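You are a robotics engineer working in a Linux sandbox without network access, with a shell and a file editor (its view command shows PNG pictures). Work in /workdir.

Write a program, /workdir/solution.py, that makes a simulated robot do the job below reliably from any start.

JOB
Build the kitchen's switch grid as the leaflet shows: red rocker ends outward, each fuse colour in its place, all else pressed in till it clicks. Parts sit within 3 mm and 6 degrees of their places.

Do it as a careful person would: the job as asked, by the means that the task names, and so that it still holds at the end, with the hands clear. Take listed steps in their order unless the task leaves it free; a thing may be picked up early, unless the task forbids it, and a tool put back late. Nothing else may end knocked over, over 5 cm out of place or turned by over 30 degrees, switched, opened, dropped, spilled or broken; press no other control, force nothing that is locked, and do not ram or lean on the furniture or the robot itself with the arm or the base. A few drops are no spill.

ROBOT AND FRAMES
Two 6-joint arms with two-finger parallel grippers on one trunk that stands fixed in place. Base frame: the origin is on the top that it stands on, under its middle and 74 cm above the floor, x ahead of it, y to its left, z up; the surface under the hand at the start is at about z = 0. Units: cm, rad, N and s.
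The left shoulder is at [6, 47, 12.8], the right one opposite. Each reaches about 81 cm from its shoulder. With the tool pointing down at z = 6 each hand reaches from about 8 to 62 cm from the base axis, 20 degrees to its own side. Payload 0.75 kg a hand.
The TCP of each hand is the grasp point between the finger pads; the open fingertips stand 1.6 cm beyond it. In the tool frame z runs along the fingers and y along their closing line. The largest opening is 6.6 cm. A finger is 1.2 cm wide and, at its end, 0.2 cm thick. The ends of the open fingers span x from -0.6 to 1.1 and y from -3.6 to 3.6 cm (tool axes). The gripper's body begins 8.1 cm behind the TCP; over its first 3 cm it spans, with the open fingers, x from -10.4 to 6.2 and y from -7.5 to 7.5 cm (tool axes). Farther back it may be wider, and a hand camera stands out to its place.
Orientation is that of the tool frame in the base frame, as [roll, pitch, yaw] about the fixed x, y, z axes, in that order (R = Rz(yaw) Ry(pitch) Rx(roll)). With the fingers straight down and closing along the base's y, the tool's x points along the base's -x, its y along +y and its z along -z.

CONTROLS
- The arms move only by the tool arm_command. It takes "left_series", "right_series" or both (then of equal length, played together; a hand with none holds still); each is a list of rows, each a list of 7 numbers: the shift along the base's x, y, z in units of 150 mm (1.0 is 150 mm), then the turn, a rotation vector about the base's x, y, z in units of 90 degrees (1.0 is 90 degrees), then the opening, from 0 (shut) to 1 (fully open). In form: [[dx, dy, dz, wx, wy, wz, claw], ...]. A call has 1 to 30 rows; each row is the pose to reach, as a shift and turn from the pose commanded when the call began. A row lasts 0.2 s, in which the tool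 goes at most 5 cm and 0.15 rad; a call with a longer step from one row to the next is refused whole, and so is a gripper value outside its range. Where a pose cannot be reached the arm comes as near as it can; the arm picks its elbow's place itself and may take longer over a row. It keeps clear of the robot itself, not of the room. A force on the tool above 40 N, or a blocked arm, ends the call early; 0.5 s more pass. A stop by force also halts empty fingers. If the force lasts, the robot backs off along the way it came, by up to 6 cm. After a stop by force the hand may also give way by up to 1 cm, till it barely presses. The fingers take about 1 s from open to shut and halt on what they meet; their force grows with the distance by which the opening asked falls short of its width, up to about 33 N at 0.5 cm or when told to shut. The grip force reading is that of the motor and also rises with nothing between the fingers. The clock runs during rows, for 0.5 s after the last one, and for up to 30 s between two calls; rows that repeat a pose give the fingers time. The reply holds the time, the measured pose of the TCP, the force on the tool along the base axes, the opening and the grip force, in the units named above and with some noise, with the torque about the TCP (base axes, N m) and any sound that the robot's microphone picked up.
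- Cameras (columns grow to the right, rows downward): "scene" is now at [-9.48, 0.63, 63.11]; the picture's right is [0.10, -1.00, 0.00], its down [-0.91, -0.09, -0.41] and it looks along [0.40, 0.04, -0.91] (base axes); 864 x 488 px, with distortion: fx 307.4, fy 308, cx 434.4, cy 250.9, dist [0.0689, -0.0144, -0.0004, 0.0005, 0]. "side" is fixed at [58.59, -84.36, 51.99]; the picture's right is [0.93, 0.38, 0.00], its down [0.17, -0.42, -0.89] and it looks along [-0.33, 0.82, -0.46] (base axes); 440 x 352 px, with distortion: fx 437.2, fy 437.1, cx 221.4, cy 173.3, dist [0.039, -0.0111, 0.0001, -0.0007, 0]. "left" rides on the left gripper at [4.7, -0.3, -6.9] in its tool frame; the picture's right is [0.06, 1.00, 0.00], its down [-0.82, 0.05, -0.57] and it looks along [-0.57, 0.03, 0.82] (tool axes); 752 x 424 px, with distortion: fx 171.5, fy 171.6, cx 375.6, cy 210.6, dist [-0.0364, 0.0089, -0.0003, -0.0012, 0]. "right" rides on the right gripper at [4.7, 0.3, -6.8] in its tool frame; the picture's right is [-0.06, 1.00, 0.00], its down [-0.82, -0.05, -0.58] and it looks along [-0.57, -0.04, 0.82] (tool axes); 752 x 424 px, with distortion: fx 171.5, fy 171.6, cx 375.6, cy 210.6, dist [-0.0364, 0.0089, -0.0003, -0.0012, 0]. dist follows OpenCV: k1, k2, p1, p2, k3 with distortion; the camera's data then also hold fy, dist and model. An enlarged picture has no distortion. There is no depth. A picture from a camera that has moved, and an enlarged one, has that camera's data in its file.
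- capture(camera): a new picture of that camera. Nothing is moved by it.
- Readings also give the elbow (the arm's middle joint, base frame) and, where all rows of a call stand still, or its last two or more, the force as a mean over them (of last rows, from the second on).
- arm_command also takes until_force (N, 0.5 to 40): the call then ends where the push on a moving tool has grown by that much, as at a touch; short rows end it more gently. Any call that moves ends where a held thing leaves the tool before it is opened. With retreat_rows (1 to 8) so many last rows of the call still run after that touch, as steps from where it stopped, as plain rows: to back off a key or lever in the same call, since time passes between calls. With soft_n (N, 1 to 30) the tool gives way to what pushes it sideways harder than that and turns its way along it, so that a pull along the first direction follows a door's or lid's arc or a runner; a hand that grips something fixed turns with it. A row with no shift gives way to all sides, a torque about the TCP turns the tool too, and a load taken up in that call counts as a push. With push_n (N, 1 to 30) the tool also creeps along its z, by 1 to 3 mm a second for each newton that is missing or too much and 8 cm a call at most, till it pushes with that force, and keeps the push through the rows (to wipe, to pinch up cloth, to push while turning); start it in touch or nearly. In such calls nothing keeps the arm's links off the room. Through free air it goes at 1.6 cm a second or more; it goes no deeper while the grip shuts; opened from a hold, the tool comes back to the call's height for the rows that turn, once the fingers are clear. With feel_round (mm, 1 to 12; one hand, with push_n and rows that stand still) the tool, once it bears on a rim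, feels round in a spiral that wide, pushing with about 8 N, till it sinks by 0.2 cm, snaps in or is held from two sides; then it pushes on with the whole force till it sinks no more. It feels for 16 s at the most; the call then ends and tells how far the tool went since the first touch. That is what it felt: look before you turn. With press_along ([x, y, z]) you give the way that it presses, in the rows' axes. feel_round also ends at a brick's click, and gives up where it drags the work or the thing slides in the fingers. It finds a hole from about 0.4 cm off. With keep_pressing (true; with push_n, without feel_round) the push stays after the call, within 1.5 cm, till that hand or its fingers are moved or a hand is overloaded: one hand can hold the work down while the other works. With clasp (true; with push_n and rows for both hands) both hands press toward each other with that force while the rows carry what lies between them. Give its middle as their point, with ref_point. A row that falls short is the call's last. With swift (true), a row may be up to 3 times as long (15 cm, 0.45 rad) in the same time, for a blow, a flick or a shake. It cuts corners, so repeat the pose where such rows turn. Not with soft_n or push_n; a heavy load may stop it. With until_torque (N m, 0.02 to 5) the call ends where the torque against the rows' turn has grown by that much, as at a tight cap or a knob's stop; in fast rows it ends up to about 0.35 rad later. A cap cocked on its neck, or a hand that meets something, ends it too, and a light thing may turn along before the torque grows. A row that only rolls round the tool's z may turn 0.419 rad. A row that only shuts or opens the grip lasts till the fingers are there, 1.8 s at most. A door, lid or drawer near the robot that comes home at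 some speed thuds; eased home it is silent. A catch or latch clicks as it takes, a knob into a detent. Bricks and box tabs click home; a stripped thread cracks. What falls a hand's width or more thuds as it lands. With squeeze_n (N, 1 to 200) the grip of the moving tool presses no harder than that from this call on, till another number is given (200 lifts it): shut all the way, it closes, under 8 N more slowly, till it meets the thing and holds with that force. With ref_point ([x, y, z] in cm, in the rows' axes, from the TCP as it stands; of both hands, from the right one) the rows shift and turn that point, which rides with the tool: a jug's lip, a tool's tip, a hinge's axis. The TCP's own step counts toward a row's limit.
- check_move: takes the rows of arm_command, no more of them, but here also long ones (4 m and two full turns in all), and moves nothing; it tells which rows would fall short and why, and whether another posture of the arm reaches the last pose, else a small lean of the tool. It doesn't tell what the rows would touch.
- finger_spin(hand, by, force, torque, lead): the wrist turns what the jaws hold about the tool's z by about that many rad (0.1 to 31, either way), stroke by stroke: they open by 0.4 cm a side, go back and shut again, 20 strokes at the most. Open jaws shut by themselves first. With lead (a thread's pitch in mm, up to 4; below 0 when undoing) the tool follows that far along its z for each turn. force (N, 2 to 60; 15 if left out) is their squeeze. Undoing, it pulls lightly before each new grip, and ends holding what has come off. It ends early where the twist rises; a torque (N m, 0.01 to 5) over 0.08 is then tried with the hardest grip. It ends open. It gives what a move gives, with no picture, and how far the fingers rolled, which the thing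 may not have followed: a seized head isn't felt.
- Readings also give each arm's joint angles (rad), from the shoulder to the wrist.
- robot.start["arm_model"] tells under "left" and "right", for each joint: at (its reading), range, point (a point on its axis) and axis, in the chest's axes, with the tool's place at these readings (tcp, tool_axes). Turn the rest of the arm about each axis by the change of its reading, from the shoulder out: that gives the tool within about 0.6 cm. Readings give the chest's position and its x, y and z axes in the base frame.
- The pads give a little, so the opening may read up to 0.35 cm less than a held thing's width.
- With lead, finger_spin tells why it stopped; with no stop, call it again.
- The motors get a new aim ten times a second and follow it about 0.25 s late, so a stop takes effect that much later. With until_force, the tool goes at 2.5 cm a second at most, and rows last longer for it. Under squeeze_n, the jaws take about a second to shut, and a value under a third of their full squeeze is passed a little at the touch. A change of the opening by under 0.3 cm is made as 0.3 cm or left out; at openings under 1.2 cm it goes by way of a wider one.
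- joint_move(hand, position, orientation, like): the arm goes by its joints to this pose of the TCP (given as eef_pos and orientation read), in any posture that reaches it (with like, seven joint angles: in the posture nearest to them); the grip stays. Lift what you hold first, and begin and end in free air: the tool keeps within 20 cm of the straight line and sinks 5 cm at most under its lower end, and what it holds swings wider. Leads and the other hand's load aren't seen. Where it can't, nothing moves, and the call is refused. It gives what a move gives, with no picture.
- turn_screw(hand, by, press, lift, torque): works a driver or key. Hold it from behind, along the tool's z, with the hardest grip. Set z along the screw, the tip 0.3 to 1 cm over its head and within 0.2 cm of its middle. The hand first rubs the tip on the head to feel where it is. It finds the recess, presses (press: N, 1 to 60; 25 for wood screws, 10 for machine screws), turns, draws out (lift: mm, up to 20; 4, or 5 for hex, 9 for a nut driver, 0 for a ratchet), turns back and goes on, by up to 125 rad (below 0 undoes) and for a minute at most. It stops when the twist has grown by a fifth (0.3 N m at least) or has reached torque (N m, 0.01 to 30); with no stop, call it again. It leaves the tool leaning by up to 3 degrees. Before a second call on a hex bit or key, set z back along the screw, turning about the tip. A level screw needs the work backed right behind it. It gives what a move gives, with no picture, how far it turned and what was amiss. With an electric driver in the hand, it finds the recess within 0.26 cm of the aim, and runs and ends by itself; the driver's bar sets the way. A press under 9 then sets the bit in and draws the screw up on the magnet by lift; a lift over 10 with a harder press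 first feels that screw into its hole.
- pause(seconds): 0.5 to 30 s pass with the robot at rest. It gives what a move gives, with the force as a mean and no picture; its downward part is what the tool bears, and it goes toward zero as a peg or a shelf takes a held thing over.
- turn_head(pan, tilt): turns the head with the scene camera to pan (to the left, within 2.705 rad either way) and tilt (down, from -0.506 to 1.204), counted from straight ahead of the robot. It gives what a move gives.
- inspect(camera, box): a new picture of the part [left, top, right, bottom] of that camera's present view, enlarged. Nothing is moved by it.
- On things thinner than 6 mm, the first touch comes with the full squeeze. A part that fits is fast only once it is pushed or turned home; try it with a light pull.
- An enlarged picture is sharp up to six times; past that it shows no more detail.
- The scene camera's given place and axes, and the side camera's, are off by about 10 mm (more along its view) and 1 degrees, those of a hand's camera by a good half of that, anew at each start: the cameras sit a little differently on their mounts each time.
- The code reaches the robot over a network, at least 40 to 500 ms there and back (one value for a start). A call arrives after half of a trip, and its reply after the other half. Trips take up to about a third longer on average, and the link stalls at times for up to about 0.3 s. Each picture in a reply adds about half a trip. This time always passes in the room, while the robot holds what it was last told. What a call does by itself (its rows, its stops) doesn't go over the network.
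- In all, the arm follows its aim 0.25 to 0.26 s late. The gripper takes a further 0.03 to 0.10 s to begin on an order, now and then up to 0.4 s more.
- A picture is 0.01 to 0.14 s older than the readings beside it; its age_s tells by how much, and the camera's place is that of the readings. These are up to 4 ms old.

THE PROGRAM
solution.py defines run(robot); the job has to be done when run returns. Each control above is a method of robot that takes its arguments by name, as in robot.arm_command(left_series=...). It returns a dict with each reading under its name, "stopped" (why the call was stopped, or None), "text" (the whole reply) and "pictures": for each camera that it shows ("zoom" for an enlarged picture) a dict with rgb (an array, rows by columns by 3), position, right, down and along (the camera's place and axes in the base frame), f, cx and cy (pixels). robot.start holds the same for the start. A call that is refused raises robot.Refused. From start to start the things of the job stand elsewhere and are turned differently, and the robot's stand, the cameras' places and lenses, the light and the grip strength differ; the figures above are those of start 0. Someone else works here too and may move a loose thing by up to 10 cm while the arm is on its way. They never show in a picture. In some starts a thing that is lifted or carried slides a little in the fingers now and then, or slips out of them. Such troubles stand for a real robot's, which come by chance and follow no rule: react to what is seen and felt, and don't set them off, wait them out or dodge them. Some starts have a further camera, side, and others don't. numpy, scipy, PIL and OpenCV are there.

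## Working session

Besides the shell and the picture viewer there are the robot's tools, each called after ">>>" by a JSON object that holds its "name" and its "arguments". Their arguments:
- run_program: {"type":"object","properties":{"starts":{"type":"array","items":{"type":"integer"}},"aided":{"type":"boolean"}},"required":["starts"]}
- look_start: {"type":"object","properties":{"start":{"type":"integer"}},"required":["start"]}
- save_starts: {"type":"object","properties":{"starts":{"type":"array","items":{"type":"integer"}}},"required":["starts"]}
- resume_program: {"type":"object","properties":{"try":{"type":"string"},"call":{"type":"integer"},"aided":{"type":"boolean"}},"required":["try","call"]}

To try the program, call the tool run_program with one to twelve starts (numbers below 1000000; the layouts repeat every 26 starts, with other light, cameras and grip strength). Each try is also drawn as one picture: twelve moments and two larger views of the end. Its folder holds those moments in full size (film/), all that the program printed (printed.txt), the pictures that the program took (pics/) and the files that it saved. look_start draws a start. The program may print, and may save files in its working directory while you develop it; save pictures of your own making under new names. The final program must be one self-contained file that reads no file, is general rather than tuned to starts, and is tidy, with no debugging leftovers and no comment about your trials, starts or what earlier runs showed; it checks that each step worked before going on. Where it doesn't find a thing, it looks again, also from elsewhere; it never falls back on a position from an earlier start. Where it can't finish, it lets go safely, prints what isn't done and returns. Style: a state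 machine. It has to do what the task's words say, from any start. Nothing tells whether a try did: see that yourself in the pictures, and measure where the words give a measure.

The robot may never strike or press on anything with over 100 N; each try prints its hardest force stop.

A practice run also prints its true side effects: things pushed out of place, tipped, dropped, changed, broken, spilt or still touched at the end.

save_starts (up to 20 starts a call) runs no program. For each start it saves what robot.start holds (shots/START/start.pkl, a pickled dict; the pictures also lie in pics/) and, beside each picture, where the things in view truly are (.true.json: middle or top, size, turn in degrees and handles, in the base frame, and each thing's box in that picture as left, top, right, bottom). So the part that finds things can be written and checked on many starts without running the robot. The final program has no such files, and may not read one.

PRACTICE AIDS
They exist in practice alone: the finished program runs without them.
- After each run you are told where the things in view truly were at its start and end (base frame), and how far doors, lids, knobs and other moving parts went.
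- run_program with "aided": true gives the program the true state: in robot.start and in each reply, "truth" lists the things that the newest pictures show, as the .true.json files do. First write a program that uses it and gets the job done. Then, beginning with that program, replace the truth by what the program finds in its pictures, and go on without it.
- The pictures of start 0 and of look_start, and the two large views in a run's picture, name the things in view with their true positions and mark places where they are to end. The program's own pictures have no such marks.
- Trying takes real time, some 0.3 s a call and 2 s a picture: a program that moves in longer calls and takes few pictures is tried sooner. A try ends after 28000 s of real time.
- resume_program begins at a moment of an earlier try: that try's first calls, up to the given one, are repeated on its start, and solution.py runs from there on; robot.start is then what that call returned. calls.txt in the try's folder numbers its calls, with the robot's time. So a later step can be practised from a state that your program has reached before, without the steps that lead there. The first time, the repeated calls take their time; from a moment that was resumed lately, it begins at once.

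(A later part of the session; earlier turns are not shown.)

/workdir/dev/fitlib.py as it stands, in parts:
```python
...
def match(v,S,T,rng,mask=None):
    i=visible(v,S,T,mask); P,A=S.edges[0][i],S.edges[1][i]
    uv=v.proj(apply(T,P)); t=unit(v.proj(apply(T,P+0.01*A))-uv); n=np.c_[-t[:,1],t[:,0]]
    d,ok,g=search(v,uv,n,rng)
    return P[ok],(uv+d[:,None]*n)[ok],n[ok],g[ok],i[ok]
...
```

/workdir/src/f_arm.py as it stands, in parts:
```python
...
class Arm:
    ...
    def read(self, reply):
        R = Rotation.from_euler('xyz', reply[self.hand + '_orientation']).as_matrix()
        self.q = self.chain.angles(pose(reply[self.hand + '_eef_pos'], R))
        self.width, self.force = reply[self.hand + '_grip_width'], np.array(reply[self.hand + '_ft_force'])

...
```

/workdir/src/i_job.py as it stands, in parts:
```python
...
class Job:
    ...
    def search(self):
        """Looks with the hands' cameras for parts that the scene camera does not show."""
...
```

```bash
cd /workdir; cat > dev/sum.py <<'EOF'
# one line per state sequence + troubles
import sys,re
for run in sys.argv[1:]:
    L=open(f'/workdir/runs/{run}/printed.txt').read().split('\n'); print('==',run); line=''
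    for i,l in enumerate(L):
        m=re.match(r'\[(\d+) (\d+)s cpu\d+\] (\w+)',l)
        if m:
            s=m[3]
            if s=='choose': print(line); line=f'{m[1]} {m[2]}s'
            else: line+=' '+dict(approach='A',grasp='G',line_up='L',insert='I',push_home='P',set_down='D',recover='REC').get(s,s)
        elif l.startswith('  PLAN'): w=l.split(); line+='('+w[1][0]+' '+w[2]+' t'+re.search(r'tilt (\d+)',l)[1]+' '+re.search(r'(w\S+) slant (\S+) -> (\S+)',l).expand(r'\1 \2>\3')+')'
        elif l.startswith('    peck') and ' 2.0 ' in l: line+='.'
        elif l.startswith('    felt'): line+='f'
        elif 'heard: snap' in l: line+='*'
        elif l.startswith('TROUBLE'): line+=' <'+L[i-1][:60]+'>'
        elif l.startswith('    width'):
            w=l.split()
            if not -0.4<float(w[1])-float(w[3])<0.3: line+='w'+w[1]
    print(line)
EOF
python dev/sum.py 014_start54 | cut -c1-330
```

```text
== 014_start54
 begin calibrate
31 51s A(l grommet t0 w2.6 0>0) G L replan(l grommet t0 w2.6 -23>-23) L replan(l grommet t0 w2.6 0>0) L I.. P*
55 79s A(l grommet t0 w2.6 0>0) G L I...f P*
79 122s A(l frame t0 w2.1 0>0) G L <line_up: the left arm was stopped: stopped in row 8 (left ha> REC
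100 138s A(l frame t0 w2.1 0>0) G L I. P*
118 177s A(l switch t96 w4.6 -37>63) G D replan(l switch t95 w4.6 -37>63) D
130 194s A(l switch t0 w3.4 0>0) G L replan(l switch t0 w3.4 16>16) L replan(l switch t0 w3.4 2>1) L replan(l switch t0 w3.4 18>18) L replan(l switch t0 w3.4 2>2) L replan(l switch t0 w3.4 2>2) D
150 220s A(l switch t0 w3.4 0>0)(l switch t0 w3.4 0>0) G L I. P*
166 238s A(l switch t119 w4.6 -14>14) G D
176 253s A(l switch t90 w4.6 -27>63) G D replan(l switch t86 w4.6 -23>63) D replan(l switch t86 w4.6 -23>63) D
190 272s A(l switch t0 w3.4 0>0)(l switch t0 w3.4 0>0) G L replan(l switch t0 w3.4 25>24) L replan(l switch t0 w3.4 11>10) L I.. P*
212 297s A(l switch t109 w3.8 19>-13) G D
222 310s A(l switch t90 w3.4 55>-35) G L replan(l switch t86 w3.4 58>-27) L I. P check_seat
243 334s A(l switch t0 w3.4 0>0) <approach: the switch is not where it was> REC
256 343s A(l switch t86 w4.6 -2>-2) G D
266 371s A(l switch t86 w3.4 51>-34) G L <line_up: the left arm was stopped: stopped in row 1 (left ha> REC replan(l switch t85 w3.4 50>-34) L replan(l switch t85 w3.4 62>-23) L <line_up: the left arm was stopped: stopped in row 1 (left ha> REC replan(l switch t85 w3.4 62>-23) L <line_up: the left arm was stopped: stopped in row
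326 436s A(l switch t0 w3.4 0>0) G L replan(l switch t0 w3.4 26>26) L replan(l switch t0 w3.4 13>12) L replan(l switch t0 w3.4 29>29) L replan(l switch t0 w3.4 16>16) L replan(l switch t0 w3.4 16>16) D
351 467s A(l switch t0 w3.4 0>0) G L replan(l switch t0 w3.4 21>21) L replan(l switch t0 w3.4 -1>-1) L replan(l switch t0 w3.4 20>20) L replan(l switch t0 w3.4 1>1) L replan(l switch t0 w3.4 1>1) D
375 495s A(l switch t0 w3.4 0>0) G L replan(l switch t0 w3.4 26>25) L replan(l switch t0 w3.4 3>3) L replan(l switch t0 w3.4 19>19) L replan(l switch t0 w3.4 3>3) L replan(l switch t0 w3.4 3>3) D
399 522s A(l switch t0 w3.4 0>0) G L replan(l switch t0 w3.4 18>18) L replan(l switch t0 w3.4 2>2) L replan(l switch t0 w3.4 24>24) L replan(l switch t0 w3.4 0>0) L replan(l switch t0 w3.4 0>0) D
423 550s A(l switch t0 w3.4 0>0) G L replan(l switch t0 w3.4 24>24) L replan(l switch t0 w3.4 2>2) L replan(l switch t0 w3.4 20>20) L replan(l switch t0 w3.4 0>-1) L replan(l switch t0 w3.4 0>-1) D
445 575s A(l switch t0 w3.4 0>0)(l switch t0 w3.4 0>0) G L replan(l switch t0 w3.4 27>27) L replan(l switch t0 w3.4 3>3) L replan(l switch t0 w3.4 17>17) L replan(l switch t0 w3.4 1>1) L replan(l switch t0 w3.4 1>1) D
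469 604s A(l switch t0 w3.4 0>0)(l switch t0 w3.4 0>0) G L replan(l switch t0 w3.4 17>17) L replan(l switch t0 w3.4 34>34) L replan(l switch t0 w3.4 2>1) L replan(l switch t0 w3.4 18>18) L replan(l switch t0 w3.4 18>18) D
499 637s A(l switch t0 w3.4 0>0) G L replan(l switch t0 w3.4 19>18) L replan(l switch t0 w3.4 1>1) L replan(l switch t0 w3.4 23>23) L replan(l switch t0 w3.4 3>3) L replan(l switch t0 w3.4 3>3) D
521 664s A(l switch t0 w3.4 0>0) G L replan(l switch t0 w3.4 21>21) L replan(l switch t0 w3.4 4>4) L replan(l switch t0 w3.4 27>27) L replan(l switch t0 w3.4 11>10) L replan(l switch t0 w3.4 11>10) D
549 695s A(l switch t0 w3.4 0>0) G L replan(l switch t0 w3.4 28>28) L replan(l switch t0 w3.4 12>12) L replan(l switch t0 w3.4 31>31) L replan(l switch t0 w3.4 4>3) L replan(l switch t0 w3.4 4>3) D
573 724s A(l switch t0 w3.4 0>0) G L replan(l switch t0 w3.4 31>31) L replan(l switch t0 w3.4 11>10) L I. P*
597 750s A(r switch t0 w3.4 6>7)
600 756s A(r switch t0 w3.4 6>7)
602 758s A(r switch t80 w3.4 45>-35)
605 764s A(r switch t84 w3.4 -41>49)
607 768s search
610 773s A(r switch t87 w2.5 -38>49) <approach: the switch is not where it was> REC
625 789s search
627 802s A(l switch t87 w2.5 -24>63)(l switch t87 w2.5 -31>56) G
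632 812s A(l switch t87 w2.5 -31>56)(l switch t97 w4.6 -34>63) G D
643 829s A(l switch t0 w3.4 0>0) Gw3.92
649 837s A(l switch t0 w3.4 0>0) G L I.. P*
669 863s A(r holder t0 w2.5 0>0) G L I. P*
684 882s A(r holder t0 w2.5 0>0) G L I. P*
699 898s A(r holder t79 w4.6 37>-42)(r holder t80 w4.6 38>-42) G D
709 913s A(r holder t0 w2.5 0>0) G L I.. P*
726 931s A(r holder t85 w4.6 -36>56) G D
736 946s A(r holder t0 w2.5 7>7) G L I. P*
750 963s A(r brown t0 w1.4 0>0) G L replan(r brown t0 w1.4 0>0) D
762 981s A(r brown t0 w2.0 0>0)(r brown t15 w2.0 15>0) G L replan(r brown t15 w2.0 31>16) D
774 997s A(r brown t0 w2.0 0>0) G L I.. P check_seat press check_seat press check_seat
813 1039s A(r brown t0 w2.0 0>0) G L I. P check_seat press check_seat press check_seat
845 1074s A(r red t85 w2.0 43>-42) G
850 1081s A(r red t85 w2.0 -36>49) G
856 1090s A(r red t85 w2.0 -22>63) G
861 1097s A(r red t86 w2.0 44>-42) G
867 1106s A(r red t85 w2.0 -36>49) G
872 1114s A(r red t85 w2.0 -22>63) G
878 1129s A(r red t85 w2.0 43>-42) G
884 1139s A(r red t85 w2.0 -36>49) G
889 1147s A(r red t85 w2.0 -22>63) G
894 1153s A(r red t86 w2.0 44>-42) G
900 1162s A(r red t85 w2.0 -36>49) G
906 1172s A(r red t85 w2.0 -22>63) G
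911 1178s A(r red t86 w2.0 44>-42) G
917 1188s A(r red t85 w2.0 -36>49) G
922 1196s A(r red t85 w2.0 -22>63) G
928 1211s A(r red t85 w2.0 -36>49) G
933 1218s A(r red t85 w2.0 43>-42) G
939 1228s A(r red t85 w2.0 -22>63) G D
952 1247s A(r red t0 w2.0 0>0) G L I.. P check_seat
976 1272s A(r red t0 w2.0 0>0) G L I. P check_seat press check_seat
1000 1298s A(r red t0 w2.0 0>0) Gw2.45
1006 1306s A(r red t4 w2.0 9>14)(r red t3 w2.0 10>7) G L I.. P check_seat press check_seat
1035 1338s A(r red t0 w2.0 7>7) G L replan(r red t3 w2.0 10>8) D
1049 1355s A(r red t0 w2.0 0>0) G L I. P check_seat
1072 1378s A(r black t179 w2.0 -40>49) A(r black t31 w2.0 -25>7) A(r black t13 w2.0 15>7)(r black t0 w2.0 7>7) G L I. P check_seat press check_seat press check_seat
1112 1426s A(r plate t0 w3.4 -6>-7) G L lay_plate check_seat press*
1136 1472s
```

View /workdir/runs/014_start54/film.png

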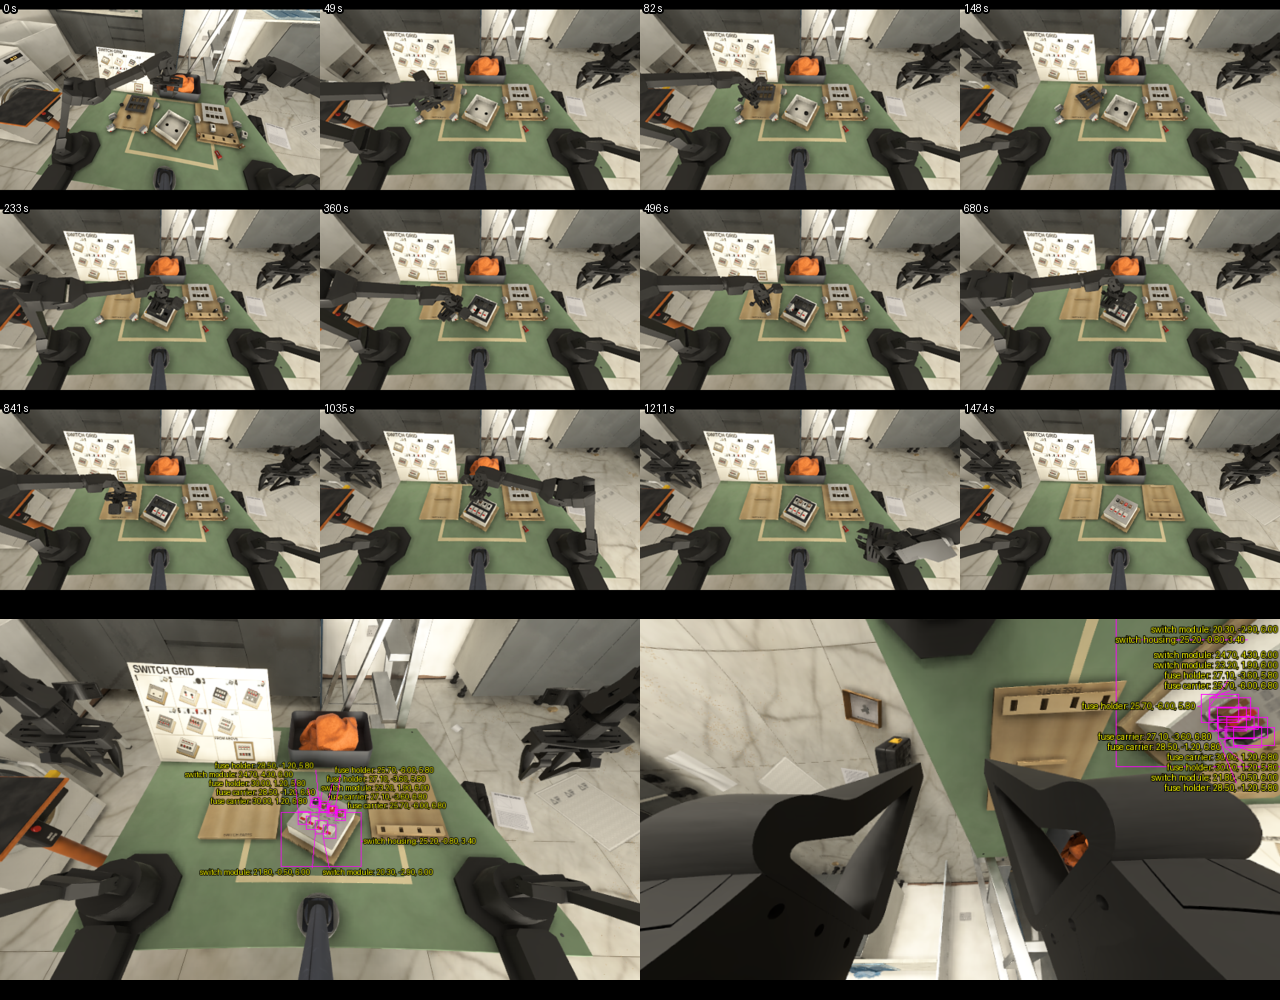

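```bash
cd /workdir; ls; wc -l src/*.py dev/*
```

```text
dev
mont.py
pics
runs
shots
solution.py
src
start0
v
    191 src/a_geometry.py
    142 src/b_things.py
    195 src/c_vision.py
    258 src/d_search.py
     67 src/e_chain.py
    251 src/f_arm.py
    326 src/g_world.py
    297 src/h_plan.py
    427 src/i_job.py
      0 dev/__pycache__
     17 dev/an1.py
     30 dev/an2.py
     21 dev/an3.py
     11 dev/an4.py
     18 dev/an5.py
     27 dev/an6.py
     12 dev/b0.py
      7 dev/b1.py
     24 dev/b2.py
      6 dev/build.py
     14 dev/c1.py
      0 dev/cache
   1300 dev/cal.pkl
     13 dev/exp1.py
     11 dev/f0.py
     14 dev/f1.py
     24 dev/f2.py
     21 dev/f3.py
     95 dev/fitlib.py
    462 dev/fr.pkl
      4 dev/full.py
     14 dev/g1.py
      8 dev/g2.py
     12 dev/g3.py
     29 dev/gr1.py
      5 dev/head.txt
     42 dev/k1.py
     28 dev/k2.py
     22 dev/kin0.py
    137 dev/lib.py
     46 dev/lib0.py
     25 dev/m1.py
     23 dev/m2.py
     29 dev/m3.py
     32 dev/m4.py
     23 dev/m5.py
     57 dev/mock.py
      2 dev/mock.sh
     12 dev/mont.py
     28 dev/mv1.py
     22 dev/mv2.py
     10 dev/mv3.py
     24 dev/mv4.py
    342 dev/mv5.pkl
     34 dev/mv5.py
   1408 dev/mv_011_start0.pkl
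    486 dev/mv_011_start1.pkl
    648 dev/mv_011_start11.pkl
   2297 dev/mv_011_start9.pkl
     12 dev/p1.py
     18 dev/p2.py
     24 dev/p3.py
      2 dev/p3.sh
     15 dev/p4.py
     12 dev/s1.py
     10 dev/s10.py
      5 dev/s11.py
     22 dev/s2.py
     21 dev/s3.py
     15 dev/s4.py
     14 dev/s5.py
     12 dev/s6.py
     17 dev/s7.py
     28 dev/s8.py
      2 dev/s8.sh
      9 dev/s9.py
      0 dev/src011
     28 dev/st1.py
     19 dev/sum.py
     17 dev/t1.py
      5 dev/t2.py
      4 dev/t3.py
  10441 totalwc: dev/__pycache__: Is a directory
wc: dev/cache: Is a directory
wc: dev/src011: Is a directory
```

```bash
cd /workdir; cat src/i_job.py
```

```text
# ---------------------------------------------------------------- the job

class Job:
    """A state machine: each state is a method that does one step, checks it and returns the next state."""

    def __init__(self, robot):
        self.robot = robot
        self.arms = [Arm(robot, hand) for hand in ('left', 'right')]
        self.world = World(robot, self.arms)
        self.plan = self.lost_at = None
        self.after_trouble, self.visits = self.begin, collections.Counter()

    def step(self, state):
        """Runs a state and returns the next one, or None where too many have passed without a part going home."""
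        self.visits[state.__name__] += 1
        if sum(self.visits.values()) > 120 or self.visits[self.after_trouble.__name__] > 8:
            return None
        try:
            return state()
        except Exception as trouble:
            print(f'{state.__name__}: {trouble}')
            dev_trouble(trouble)  # dev
            return self.after_trouble

    # ------------------------------------------------------------ helpers

    @property
    def arm(self):
        return self.plan.arm

    def tip_for(self, height=0.0):
        """The pose of the tips that has the held part this high over its goal."""
        return raised(self.plan.goal, height) @ inv(self.arm.held.T)

    def place_of_foot(self):
        """How far the held part's foot is from where it is to end."""
        foot = (0, 0, self.arm.held.shape.low[2])
        return apply(self.arm.tip @ self.arm.held.T, foot) - apply(self.plan.goal, foot)

    def travel(self, arm, goal, opening=None):
        for other in self.arms:
            if other is not arm:
                self.park(other)
        way = way_to(arm, self.world.relief(), goal)
        if opening is not None:
            arm.claw = min(opening / arm.FULL_OPENING, 1.0)
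        arm.move(*way, pace=arm.FAST)

    def park(self, arm):
        rest = pointing_down(24, 45 * arm.side, 24)
        if gap(arm.tip, rest)[0] > 4:
            arm.move(*(way_to(arm, self.world.relief(), rest) if self.world.stands else [rest]), pace=arm.FAST)

    def look(self, arm, point, zoom=1.8):
        view = arm.look(apply(inv(arm.tip), point), zoom)
        self.world.orient(arm, view)
        return view

    def still_holds(self):
        """Tells whether the part is between the fingers, and notes where it fell if not."""
        arm, held = self.arm, self.arm.held
        if arm.width < 0.6:
            arm.held, self.lost_at = None, arm.tip[:3, 3] * (1, 1, 0)
            if held.kind in World.LARGE:
                T = arm.tip @ held.T
                self.world.add(Thing(held.kind, level(*T[:2, 3], 2.5, heading(T))))
        return arm.held is not None

    def check_hold(self, view):
        """Measures how the part sits in the fingers, and tells whether that is as planned."""
        arm, held, grip = self.arm, self.arm.held, self.plan.grip
        if not self.still_holds():
            raise Trouble(f'the {held.kind} has slipped out')
        others = [arm.in_view()[0], *self.world.landmarks(), *self.world.loose]
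        axes = np.kron(np.eye(2), arm.tip[:3, :3])
        give = axes @ np.diag(np.power((0.35, 0.1, 0.35, 0.05, 0.15, 0.05), -2.0)) @ axes.T
        best = Sighting(view, held.kind, arm.tip @ held.T, others, 0.4, give)
        if best.fit.support < 0.45 or gap(best.T, arm.tip @ held.T)[0] > 0.2 or grip.rough:
            slides = [*map(pose, (0.4 * EX, -0.4 * EX, 0.4 * EZ, -0.3 * EZ)), *(turn(EY, angle) for angle in (-0.4, -0.15, 0.15, 0.4))]
            best = max([best, *(Sighting(view, held.kind, arm.tip @ T @ held.T, others, 0.4, give) for T in slides)], key=lambda s: s.score)
        if len(kin_of(held.kind)) > 1 and not held.sure:
            best = identified(view, best, others, Thing(held.kind, best.T))
        fit = Fit(view, [best], best.T, others, (3, 2, 2), give)
        print('    hold sup %.2f n %d q%.2f' % (fit.support, fit.count, best.quality), (offset(inv(arm.tip) @ fit.T, held.T) * (10, 10, 10, 57, 57, 57)).round(1))  # dev
        dev_picture(view, [(best.shape, fit.T), *self.world.landmarks()], others[:1], 'hold')  # dev
        seen = fit.support > 0.22
        if seen:
            arm.held = Thing(best.kind, inv(arm.tip) @ fit.T, held.sure or best.sure)
        distance, angle = gap(inv(arm.held.T), grip.T)
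        if seen and arm.held.kind == held.kind and distance < 0.55 and angle < 0.2:
            return True
        self.plan.grip = Grip(inv(arm.held.T), grip.width, grip.opening - grip.width, 0, grip.seats and seen)
        return False

    def sight_seat(self, view):
        """Corrects the goal by the housing as this view shows it, and tells whether it does."""
        world, plan = self.world, self.plan
        others = [*self.arm.in_view(), *world.loose]
        fit = Fit(view, [world.housing, *world.seated()], world.housing.T, others, (8, 5, 3, 2), (0.3, 0.3, 0.05, 0.004, 0.004, 0.02))
        print('    housing sup %.2f n %d' % (fit.support, fit.count), (offset(fit.T, world.housing.T) * (10, 10, 10, 57, 57, 57)).round(1))  # dev
        seen = fit.support > 0.22 and fit.count > 60
        if seen:
            plan.goal = plan.seat.nearest(fit.T, plan.goal)
            world.housing.T = level(*fit.T[:2, 3], 0, heading(fit.T))
        return seen

    def push(self, goal):
        """Pushes straight down at a pose of the tips, harder and harder, till something clicks."""
        arm, force, more = self.arm, 0.0, 7.0
        with contextlib.suppress(Trouble):
            while not arm.clicked and more > 1.5 and force < 36 and arm.tip[2, 3] > goal[2, 3] - 0.5:
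                force += more
                arm.move(goal, force=-force * EZ, pace=arm.SLOW)
                more = min(7.0, (37 - np.linalg.norm(arm.force)) / 1.4)
                print('    push %d' % force, (offset(arm.tip, goal) * (10, 10, 10, 57, 57, 57)).round(1), arm.force, arm.width)  # dev

    def let_go(self, room=0.7):
        arm = self.arm
        arm.held = None
        arm.move(arm.tip, arm.tip, min(arm.width + room, 6.6), raised(backed(arm.tip, 1.0), 2.2), touching=True)

    def lower(self):
        """Brings the held part down to its goal on the table, and leaves it there."""
        plan, arm = self.plan, self.arm
        arm.move(self.tip_for(0.6))
        arm.move(self.tip_for(), force=-1.5 * EZ, pace=arm.SLOW)
        print('    down', (offset(arm.tip, self.tip_for()) * (10, 10, 10, 57, 57, 57)).round(1), arm.force)  # dev
        T = arm.tip @ arm.held.T
        self.world.add(Thing(arm.held.kind, pose((*T[:2, 3], plan.goal[2, 3]), plan.goal[:3, :3]), arm.held.sure))
        self.let_go(plan.grip.opening - plan.grip.width + 0.3)

    def fill_seat(self):
        self.plan.seat.filled = True
        self.visits.clear()
        return self.choose

    # ------------------------------------------------------------ states: getting ready

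    def begin(self):
        """Clears the view and maps the table; each new try is made with the head turned otherwise."""
        for arm in self.arms:
            self.park(arm)
        self.robot.turn_head(pan=0.08 * (self.visits['begin'] // 2) * (-1) ** self.visits['begin'], tilt=1.0)
        self.world.map_table()
        self.world.map_surroundings()
        self.world.survey()
        self.after_trouble = self.calibrate
        return self.calibrate

    def calibrate(self):
        """Measures, from a few poses over the table, where each hand's camera and fingers truly are."""
        for arm in self.arms[::-1]:
            views, shift = [], 2.0 * (self.visits['calibrate'] - 1)
            for x, y, yaw, slant in ((26, 27, -0.3, 0), (24, 20, -1.8, 0.35), (24, 22, 0.7, -0.45), (21, 14, -0.6, 0)):
                self.travel(arm, pointing_down(x, (y + shift) * arm.side, 15, yaw * arm.side, slant), arm.FULL_OPENING)
                views.append(arm.look((0, 0, 4), 1.5))
            arm.find_fingers(views)
            oriented = 0
            for view in views:
                arm.calibration.travelled(1.5)
                oriented += self.world.orient(arm, view)
            if oriented < 2:
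                raise Trouble(f'the {arm.hand} camera does not show the boards')
        self.after_trouble = self.recover
        return self.choose

    # ------------------------------------------------------------ states: fetching a part

    def choose(self):
        """Picks the part to go on with, and plans its way."""
        if not self.world.open_seats():
            return None
        parts = self.world.candidates()
        if not parts:
            return self.search
        for daring in (0.0, 0.5, 1.0):
            self.plan = None
            for part in parts:
                if not self.plan or self.plan.cost > EASY:
                    self.plan = cheapest([self.plan, Planner(self.world, self.arms, part, daring).best()])
            if self.plan:
                return self.approach
        return self.look_closer

    def look_closer(self):
        """No part can be taken as it was seen from afar, so one is looked at from near."""
        parts = self.world.candidates()
        part = parts[self.visits['look_closer'] % len(parts)]
        arm, tip = easiest(self.arms, self.world.relief(), part.middle, 7, self.visits['look_closer'] + np.arange(3) / 2, 6.6)
        if arm:
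            self.travel(arm, tip, 6.6)
            if not self.world.examine(self.look(arm, part.middle), part, arm.in_view()):
                self.world.misses.append(part.middle)
                raise Trouble(f'the {part.kind} is not where it was')
        return self.choose

    def approach(self):
        """Hovers over the part, takes a close look at it and adapts the plan to that."""
        plan, arm, part, world = self.plan, self.arm, self.plan.part, self.world
        dev_plan(plan)  # dev
        self.travel(arm, backed(part.T @ plan.grip.T, HOVER), plan.grip.opening)
        kind, before = part.kind, part.T
        if not world.examine(self.look(arm, part.middle), part, arm.in_view()):
            world.misses.append(part.middle)
            part.sure = False
            if world.missed(part) != 2:
                raise Trouble(f'the {kind} is not where it was')
        distance, angle = gap(part.T, before)
        if part.kind == kind and distance < 0.35 and angle < 0.1:
            return self.grasp
        if all(seat.kind != part.kind for seat in world.open_seats()):
            return self.choose
        self.plan = Planner(world, self.arms, part).best(arm) or Planner(world, self.arms, part, 0.5).best(arm)
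        if not self.plan:
            return self.choose
        goal = part.T @ self.plan.grip.T
        if not hovers_at(self.arm, goal):
            if self.visits['approach'] < 3 * (self.visits['grasp'] + 1):
                return self.approach
            self.travel(self.arm, backed(goal, HOVER), self.plan.grip.opening)
        dev_plan(self.plan)  # dev
        return self.grasp

    def grasp(self):
        """Takes the part, and checks by the opening that it is held as meant."""
        plan, arm, part, grip = self.plan, self.arm, self.plan.part, self.plan.grip
        goal, width = part.T @ grip.T, None
        self.world.fumbles.append(goal)
        arm.move(grip.opening, backed(goal, HOVER - 0.8))
        arm.move(goal)
        print('    landed', (offset(inv(goal) @ arm.tip, np.eye(4)) * (10, 10, 10, 57, 57, 57)).round(1), arm.force)  # dev
        for _ in range(2):
            aside, across, deeper = apply(inv(goal), arm.tip[:3, 3])
            if deeper > -0.5 and max(abs(aside) / 0.25, abs(across) / 0.35, -deeper / 0.13, deeper / 0.3) > 1:
                arm.correct(goal)
                print('    again ', (offset(inv(goal) @ arm.tip, np.eye(4)) * (10, 10, 10, 57, 57, 57)).round(1), arm.force)  # dev
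        if apply(inv(goal), arm.tip[:3, 3])[2] > -0.4:
            arm.move(0.0, hold=1)
            width = arm.width
            print('    width %.2f of %.2f' % (arm.width, grip.width), (offset(inv(goal) @ arm.tip, np.eye(4)) * (10, 10, 10, 57, 57, 57)).round(1))  # dev
        if width is None or not (0.7 if grip.rough else grip.width - 0.4) < width < grip.width + 0.3:
            part.sure = False
            arm.move(grip.opening, backed(arm.tip, HOVER), touching=True)
            return self.choose
        self.world.fumbles.pop()
        self.world.remove(part)
        arm.held = Thing(part.kind, inv(grip.T), part.sure)
        arm.held.T = shifted(arm.held.T, offset(inv(arm.tip) @ part.T, arm.held.T)[:3] * (1, 0, 1))
        self.visits['replan'] = self.visits['line_up'] = 0
        return self.line_up if plan.seat else self.set_down

    def replan(self):
        """Finds a new way for the part that is in the hand; if there is none, it goes back where it was."""
        arm, grip, part = self.arm, self.plan.grip, Thing(self.arm.held.kind, self.plan.part.T)
        plans = (Planner(self.world, self.arms, part, daring).onward(arm, grip) for daring in (0.0, 0.5, 1.0))
        self.plan = next(filter(None, plans), Plan(0, arm, part, grip, part.T))
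        dev_plan(self.plan)  # dev
        return self.line_up if self.plan.seat else self.set_down

    def set_down(self):
        """Puts the part on the table, to take it again in a better way."""
        self.travel(self.arm, self.tip_for(2.5))
        if not self.check_hold(self.look(self.arm, self.arm.tip[:3, 3], 1.6)) and self.visits['replan'] < 2:
            return self.replan
        self.lower()
        return self.choose

    # ------------------------------------------------------------ states: putting a part in

    def line_up(self):
        """Brings the part to just over its seat, by sight."""
        plan, arm, seat = self.plan, self.arm, self.plan.seat
        if self.visits['line_up'] > 4:
            plan.grip = Grip(inv(arm.held.T), plan.grip.width, plan.grip.opening - plan.grip.width, 0, False)
            return self.replan
        large, low = seat.kind in World.LARGE, seat.depth + 0.35
        height = seat.depth + (RIM - FLOOR + 0.8 if seat.kind == 'grommet' else 1.7)
        hover = self.tip_for(height)
        if large:
            self.travel(arm, beside(arm, self.world.relief(), hover))
            if not self.sight_seat(self.look(arm, arm.tip[:3, 3], 1.0)):
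                raise Trouble('the housing is not where it was')
            arm.move(self.tip_for(height))
        else:
            self.travel(arm, hover)
        for _ in range(5):
            view = self.look(arm, raised(plan.goal, seat.depth)[:3, 3], 1.3 if large or seat.kind == 'grommet' else 1.8)
            if not self.check_hold(view):
                return self.replan
            if not self.sight_seat(view) and not large:
                raise Trouble('the housing is not where it was')
            print('    over', (offset(arm.tip @ arm.held.T, raised(plan.goal, height)) * (10, 10, 10, 57, 57, 57)).round(1))  # dev
            in_line = np.hypot(*self.place_of_foot()[:2]) < 0.3 and gap(arm.tip, self.tip_for())[1] < (0.02 if large else 0.04)
            if in_line and height == low:
                break
            height = low if in_line or not large else height
            arm.move(self.tip_for(height))
        return self.lay_plate if seat.kind == 'plate' else self.insert

    def insert(self):
        """Lowers the part into its seat; where it lands on the rim, it is lifted and aimed again."""
        arm, seat, bias = self.arm, self.plan.seat, np.zeros(3)
        arm.clicked = False
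        for attempt in range(3):
            for force in (2.0, 7.0):
                arm.move(shifted(self.tip_for(seat.depth - 0.5), bias), force=-force * EZ, pace=arm.SLOW)
                miss = self.place_of_foot()
                print('    peck', attempt, force, (miss * 10 - (0, 0, 10 * seat.depth)).round(1), arm.force)  # dev
                if miss[2] < seat.depth - 0.3:
                    return self.push_home
                if np.hypot(*miss[:2]) > 0.27:
                    break
            if attempt == 2:
                arm.feel_round(5, 8)
                print('    felt', (self.place_of_foot() * 10 - (0, 0, 10 * seat.depth)).round(1), arm.force)  # dev
                if self.place_of_foot()[2] < seat.depth - 0.3:
                    return self.push_home
            bias -= 0.6 * miss * (1, 1, 0)
            arm.move(shifted(self.tip_for(seat.depth + 0.35), bias))
        return self.line_up

    def push_home(self):
        """Pushes the part in with the fingers that hold it."""
        arm, seat = self.arm, self.plan.seat
        self.push(self.tip_for())
        height = self.place_of_foot()[2]
        if not -0.45 < height < seat.play and not (arm.clicked and height < 1.0):
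            arm.move(raised(arm.tip, seat.depth + 0.6 - height), touching=True)
            return self.line_up
        self.let_go()
        return self.fill_seat() if arm.clicked else self.check_seat

    def lay_plate(self):
        """The fingers reach through the plate's windows, so it is only started on the bezels and then let fall."""
        arm, seat = self.arm, self.plan.seat
        arm.clicked = False
        arm.move(self.tip_for(seat.depth - 0.3), force=-2.0 * EZ, pace=arm.SLOW)
        print('    peck', (self.place_of_foot() * 10 - (0, 0, 10 * seat.depth)).round(1), arm.force)  # dev
        for _ in range(2):  # dev
            view = self.look(arm, arm.tip[:3, 3], 1.3); self.check_hold(view); self.sight_seat(view)  # dev
            print('    plate', (offset(arm.tip @ arm.held.T, raised(self.plan.goal, seat.depth)) * (10, 10, 10, 57, 57, 57)).round(1), arm.force)  # dev
            if _ == 0: arm.feel_round(4, 9)  # dev
        self.let_go(0.5)
        return self.check_seat

    def check_seat(self):
        """Looks whether a part that has not clicked is in its seat."""
        plan, arm, seat = self.plan, self.arm, self.plan.seat
        view = arm.look(apply(inv(arm.tip), plan.goal[:3, 3]), 1.2 if seat.kind in World.LARGE else 1.8)
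        others, spread = [*arm.in_view(), *self.world.landmarks()], (0.3, 0.3, 0.5, 0.05, 0.05, 0.05)
        part = max((Sighting(view, seat.kind, raised(plan.goal, height), others, 0.4, spread) for height in (0, 0.4, 0.8)), key=lambda s: s.score)
        step = offset(part.T, plan.goal)
        print('    seat sup %.2f q%.2f' % (part.fit.support, part.quality), (step * (10, 10, 10, 57, 57, 57)).round(1))  # dev
        dev_picture(view, [part], others, 'seat')  # dev
        if part.fit.support < 0.2 or np.hypot(*step[:2]) > 0.4 or step[2] > seat.play or lean(part.T) > 0.1:
            self.world.add(Thing(seat.kind, part.T))
            return self.choose
        return self.press if self.visits['press'] < 2 else self.fill_seat()

    def press(self):
        """Presses the part home with the shut fingers."""
        plan, arm, kind = self.plan, self.arm, self.plan.seat.kind
        point = {'switch': (0, -1.45, BEZEL_TOP), 'holder': (0, 1.08, BEZEL_TOP)}.get(kind, (0, 0, SHAPES[kind].high[2]))
        _, goal = easiest([arm], self.world.relief(), apply(plan.goal, point), 0, heading(plan.goal) + np.array([0, np.pi]), 0.0)
        goal = pose(apply(plan.goal, point), (arm.tip if goal is None else goal)[:3, :3])
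        goal = raised(goal, 0.5 * abs(goal[2, 0]))
        arm.move(0.0, raised(goal, 2.5))
        arm.settle(raised(goal, 1.1), 0.2)
        self.push(goal)
        arm.move(raised(arm.tip, 3.0), 4.0, touching=True)
        return self.fill_seat() if arm.clicked else self.check_seat

    # ------------------------------------------------------------ states: after trouble, and at the end

    def recover(self):
        """Takes the hands out of the way and looks at everything again."""
        for arm in self.arms:
            if arm.tip[2, 3] < 12:
                arm.move(*([] if arm.held else [min(arm.width + 0.8, 6.6)]), raised(arm.tip, 3.5), touching=True)
            if arm.held:
                arm.move(0.0, hold=1)
                self.still_holds()
            self.park(arm)
        for thing in list(self.world.large.values()):
            if 'board' not in thing.kind and not self.world.follow(thing):
                print(f'the {thing.kind} is not to be seen')
        if any(arm.held for arm in self.arms):
            return self.replan
        self.world.survey()
        return self.choose

    def search(self):
        """Looks with the hands' cameras for parts that the scene camera does not show."""
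        world, housing = self.world, self.world.housing.T[:3, 3]
        points = [housing, housing + (12, 0, 0), *((x, y, 0) for y in (18, -18, 36, -36, 0) for x in (40, 18))]
        for point in np.array(points if self.lost_at is None else [self.lost_at, *points], float):
            arm, tip = easiest(self.arms, world.relief(), point, 15, self.visits['search'] - 1 + np.array([0, 0.8, -0.8]), 6.6)
            if arm:
                self.travel(arm, tip, 6.6)
                world.adopt(world.loose, world.parts_in(self.look(arm, point, 1.7), point[:2], (13, 13), arm.in_view(), True))
                if world.candidates():
                    return self.choose
        raise Trouble(f'no {world.open_seats()[0].kind} is to be found')

    def finish(self):
        """Puts back what is still in a hand, takes the hands away and tells what is not done."""
        for arm in self.arms:
                if arm.held:
                    self.plan.goal = self.plan.part.T
                    self.travel(arm, self.tip_for(2.5))
                    self.lower()
                self.park(arm)
        missing = [seat.kind for seat in self.world.seats(False)]
        print('not in place: ' + ', '.join(missing) if missing else 'the switch grid is built')


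def run(robot):
    cv2.setNumThreads(1)
    job = Job(robot)
    state = job.begin
    while state:
        state = job.step(state)
    job.finish()
```

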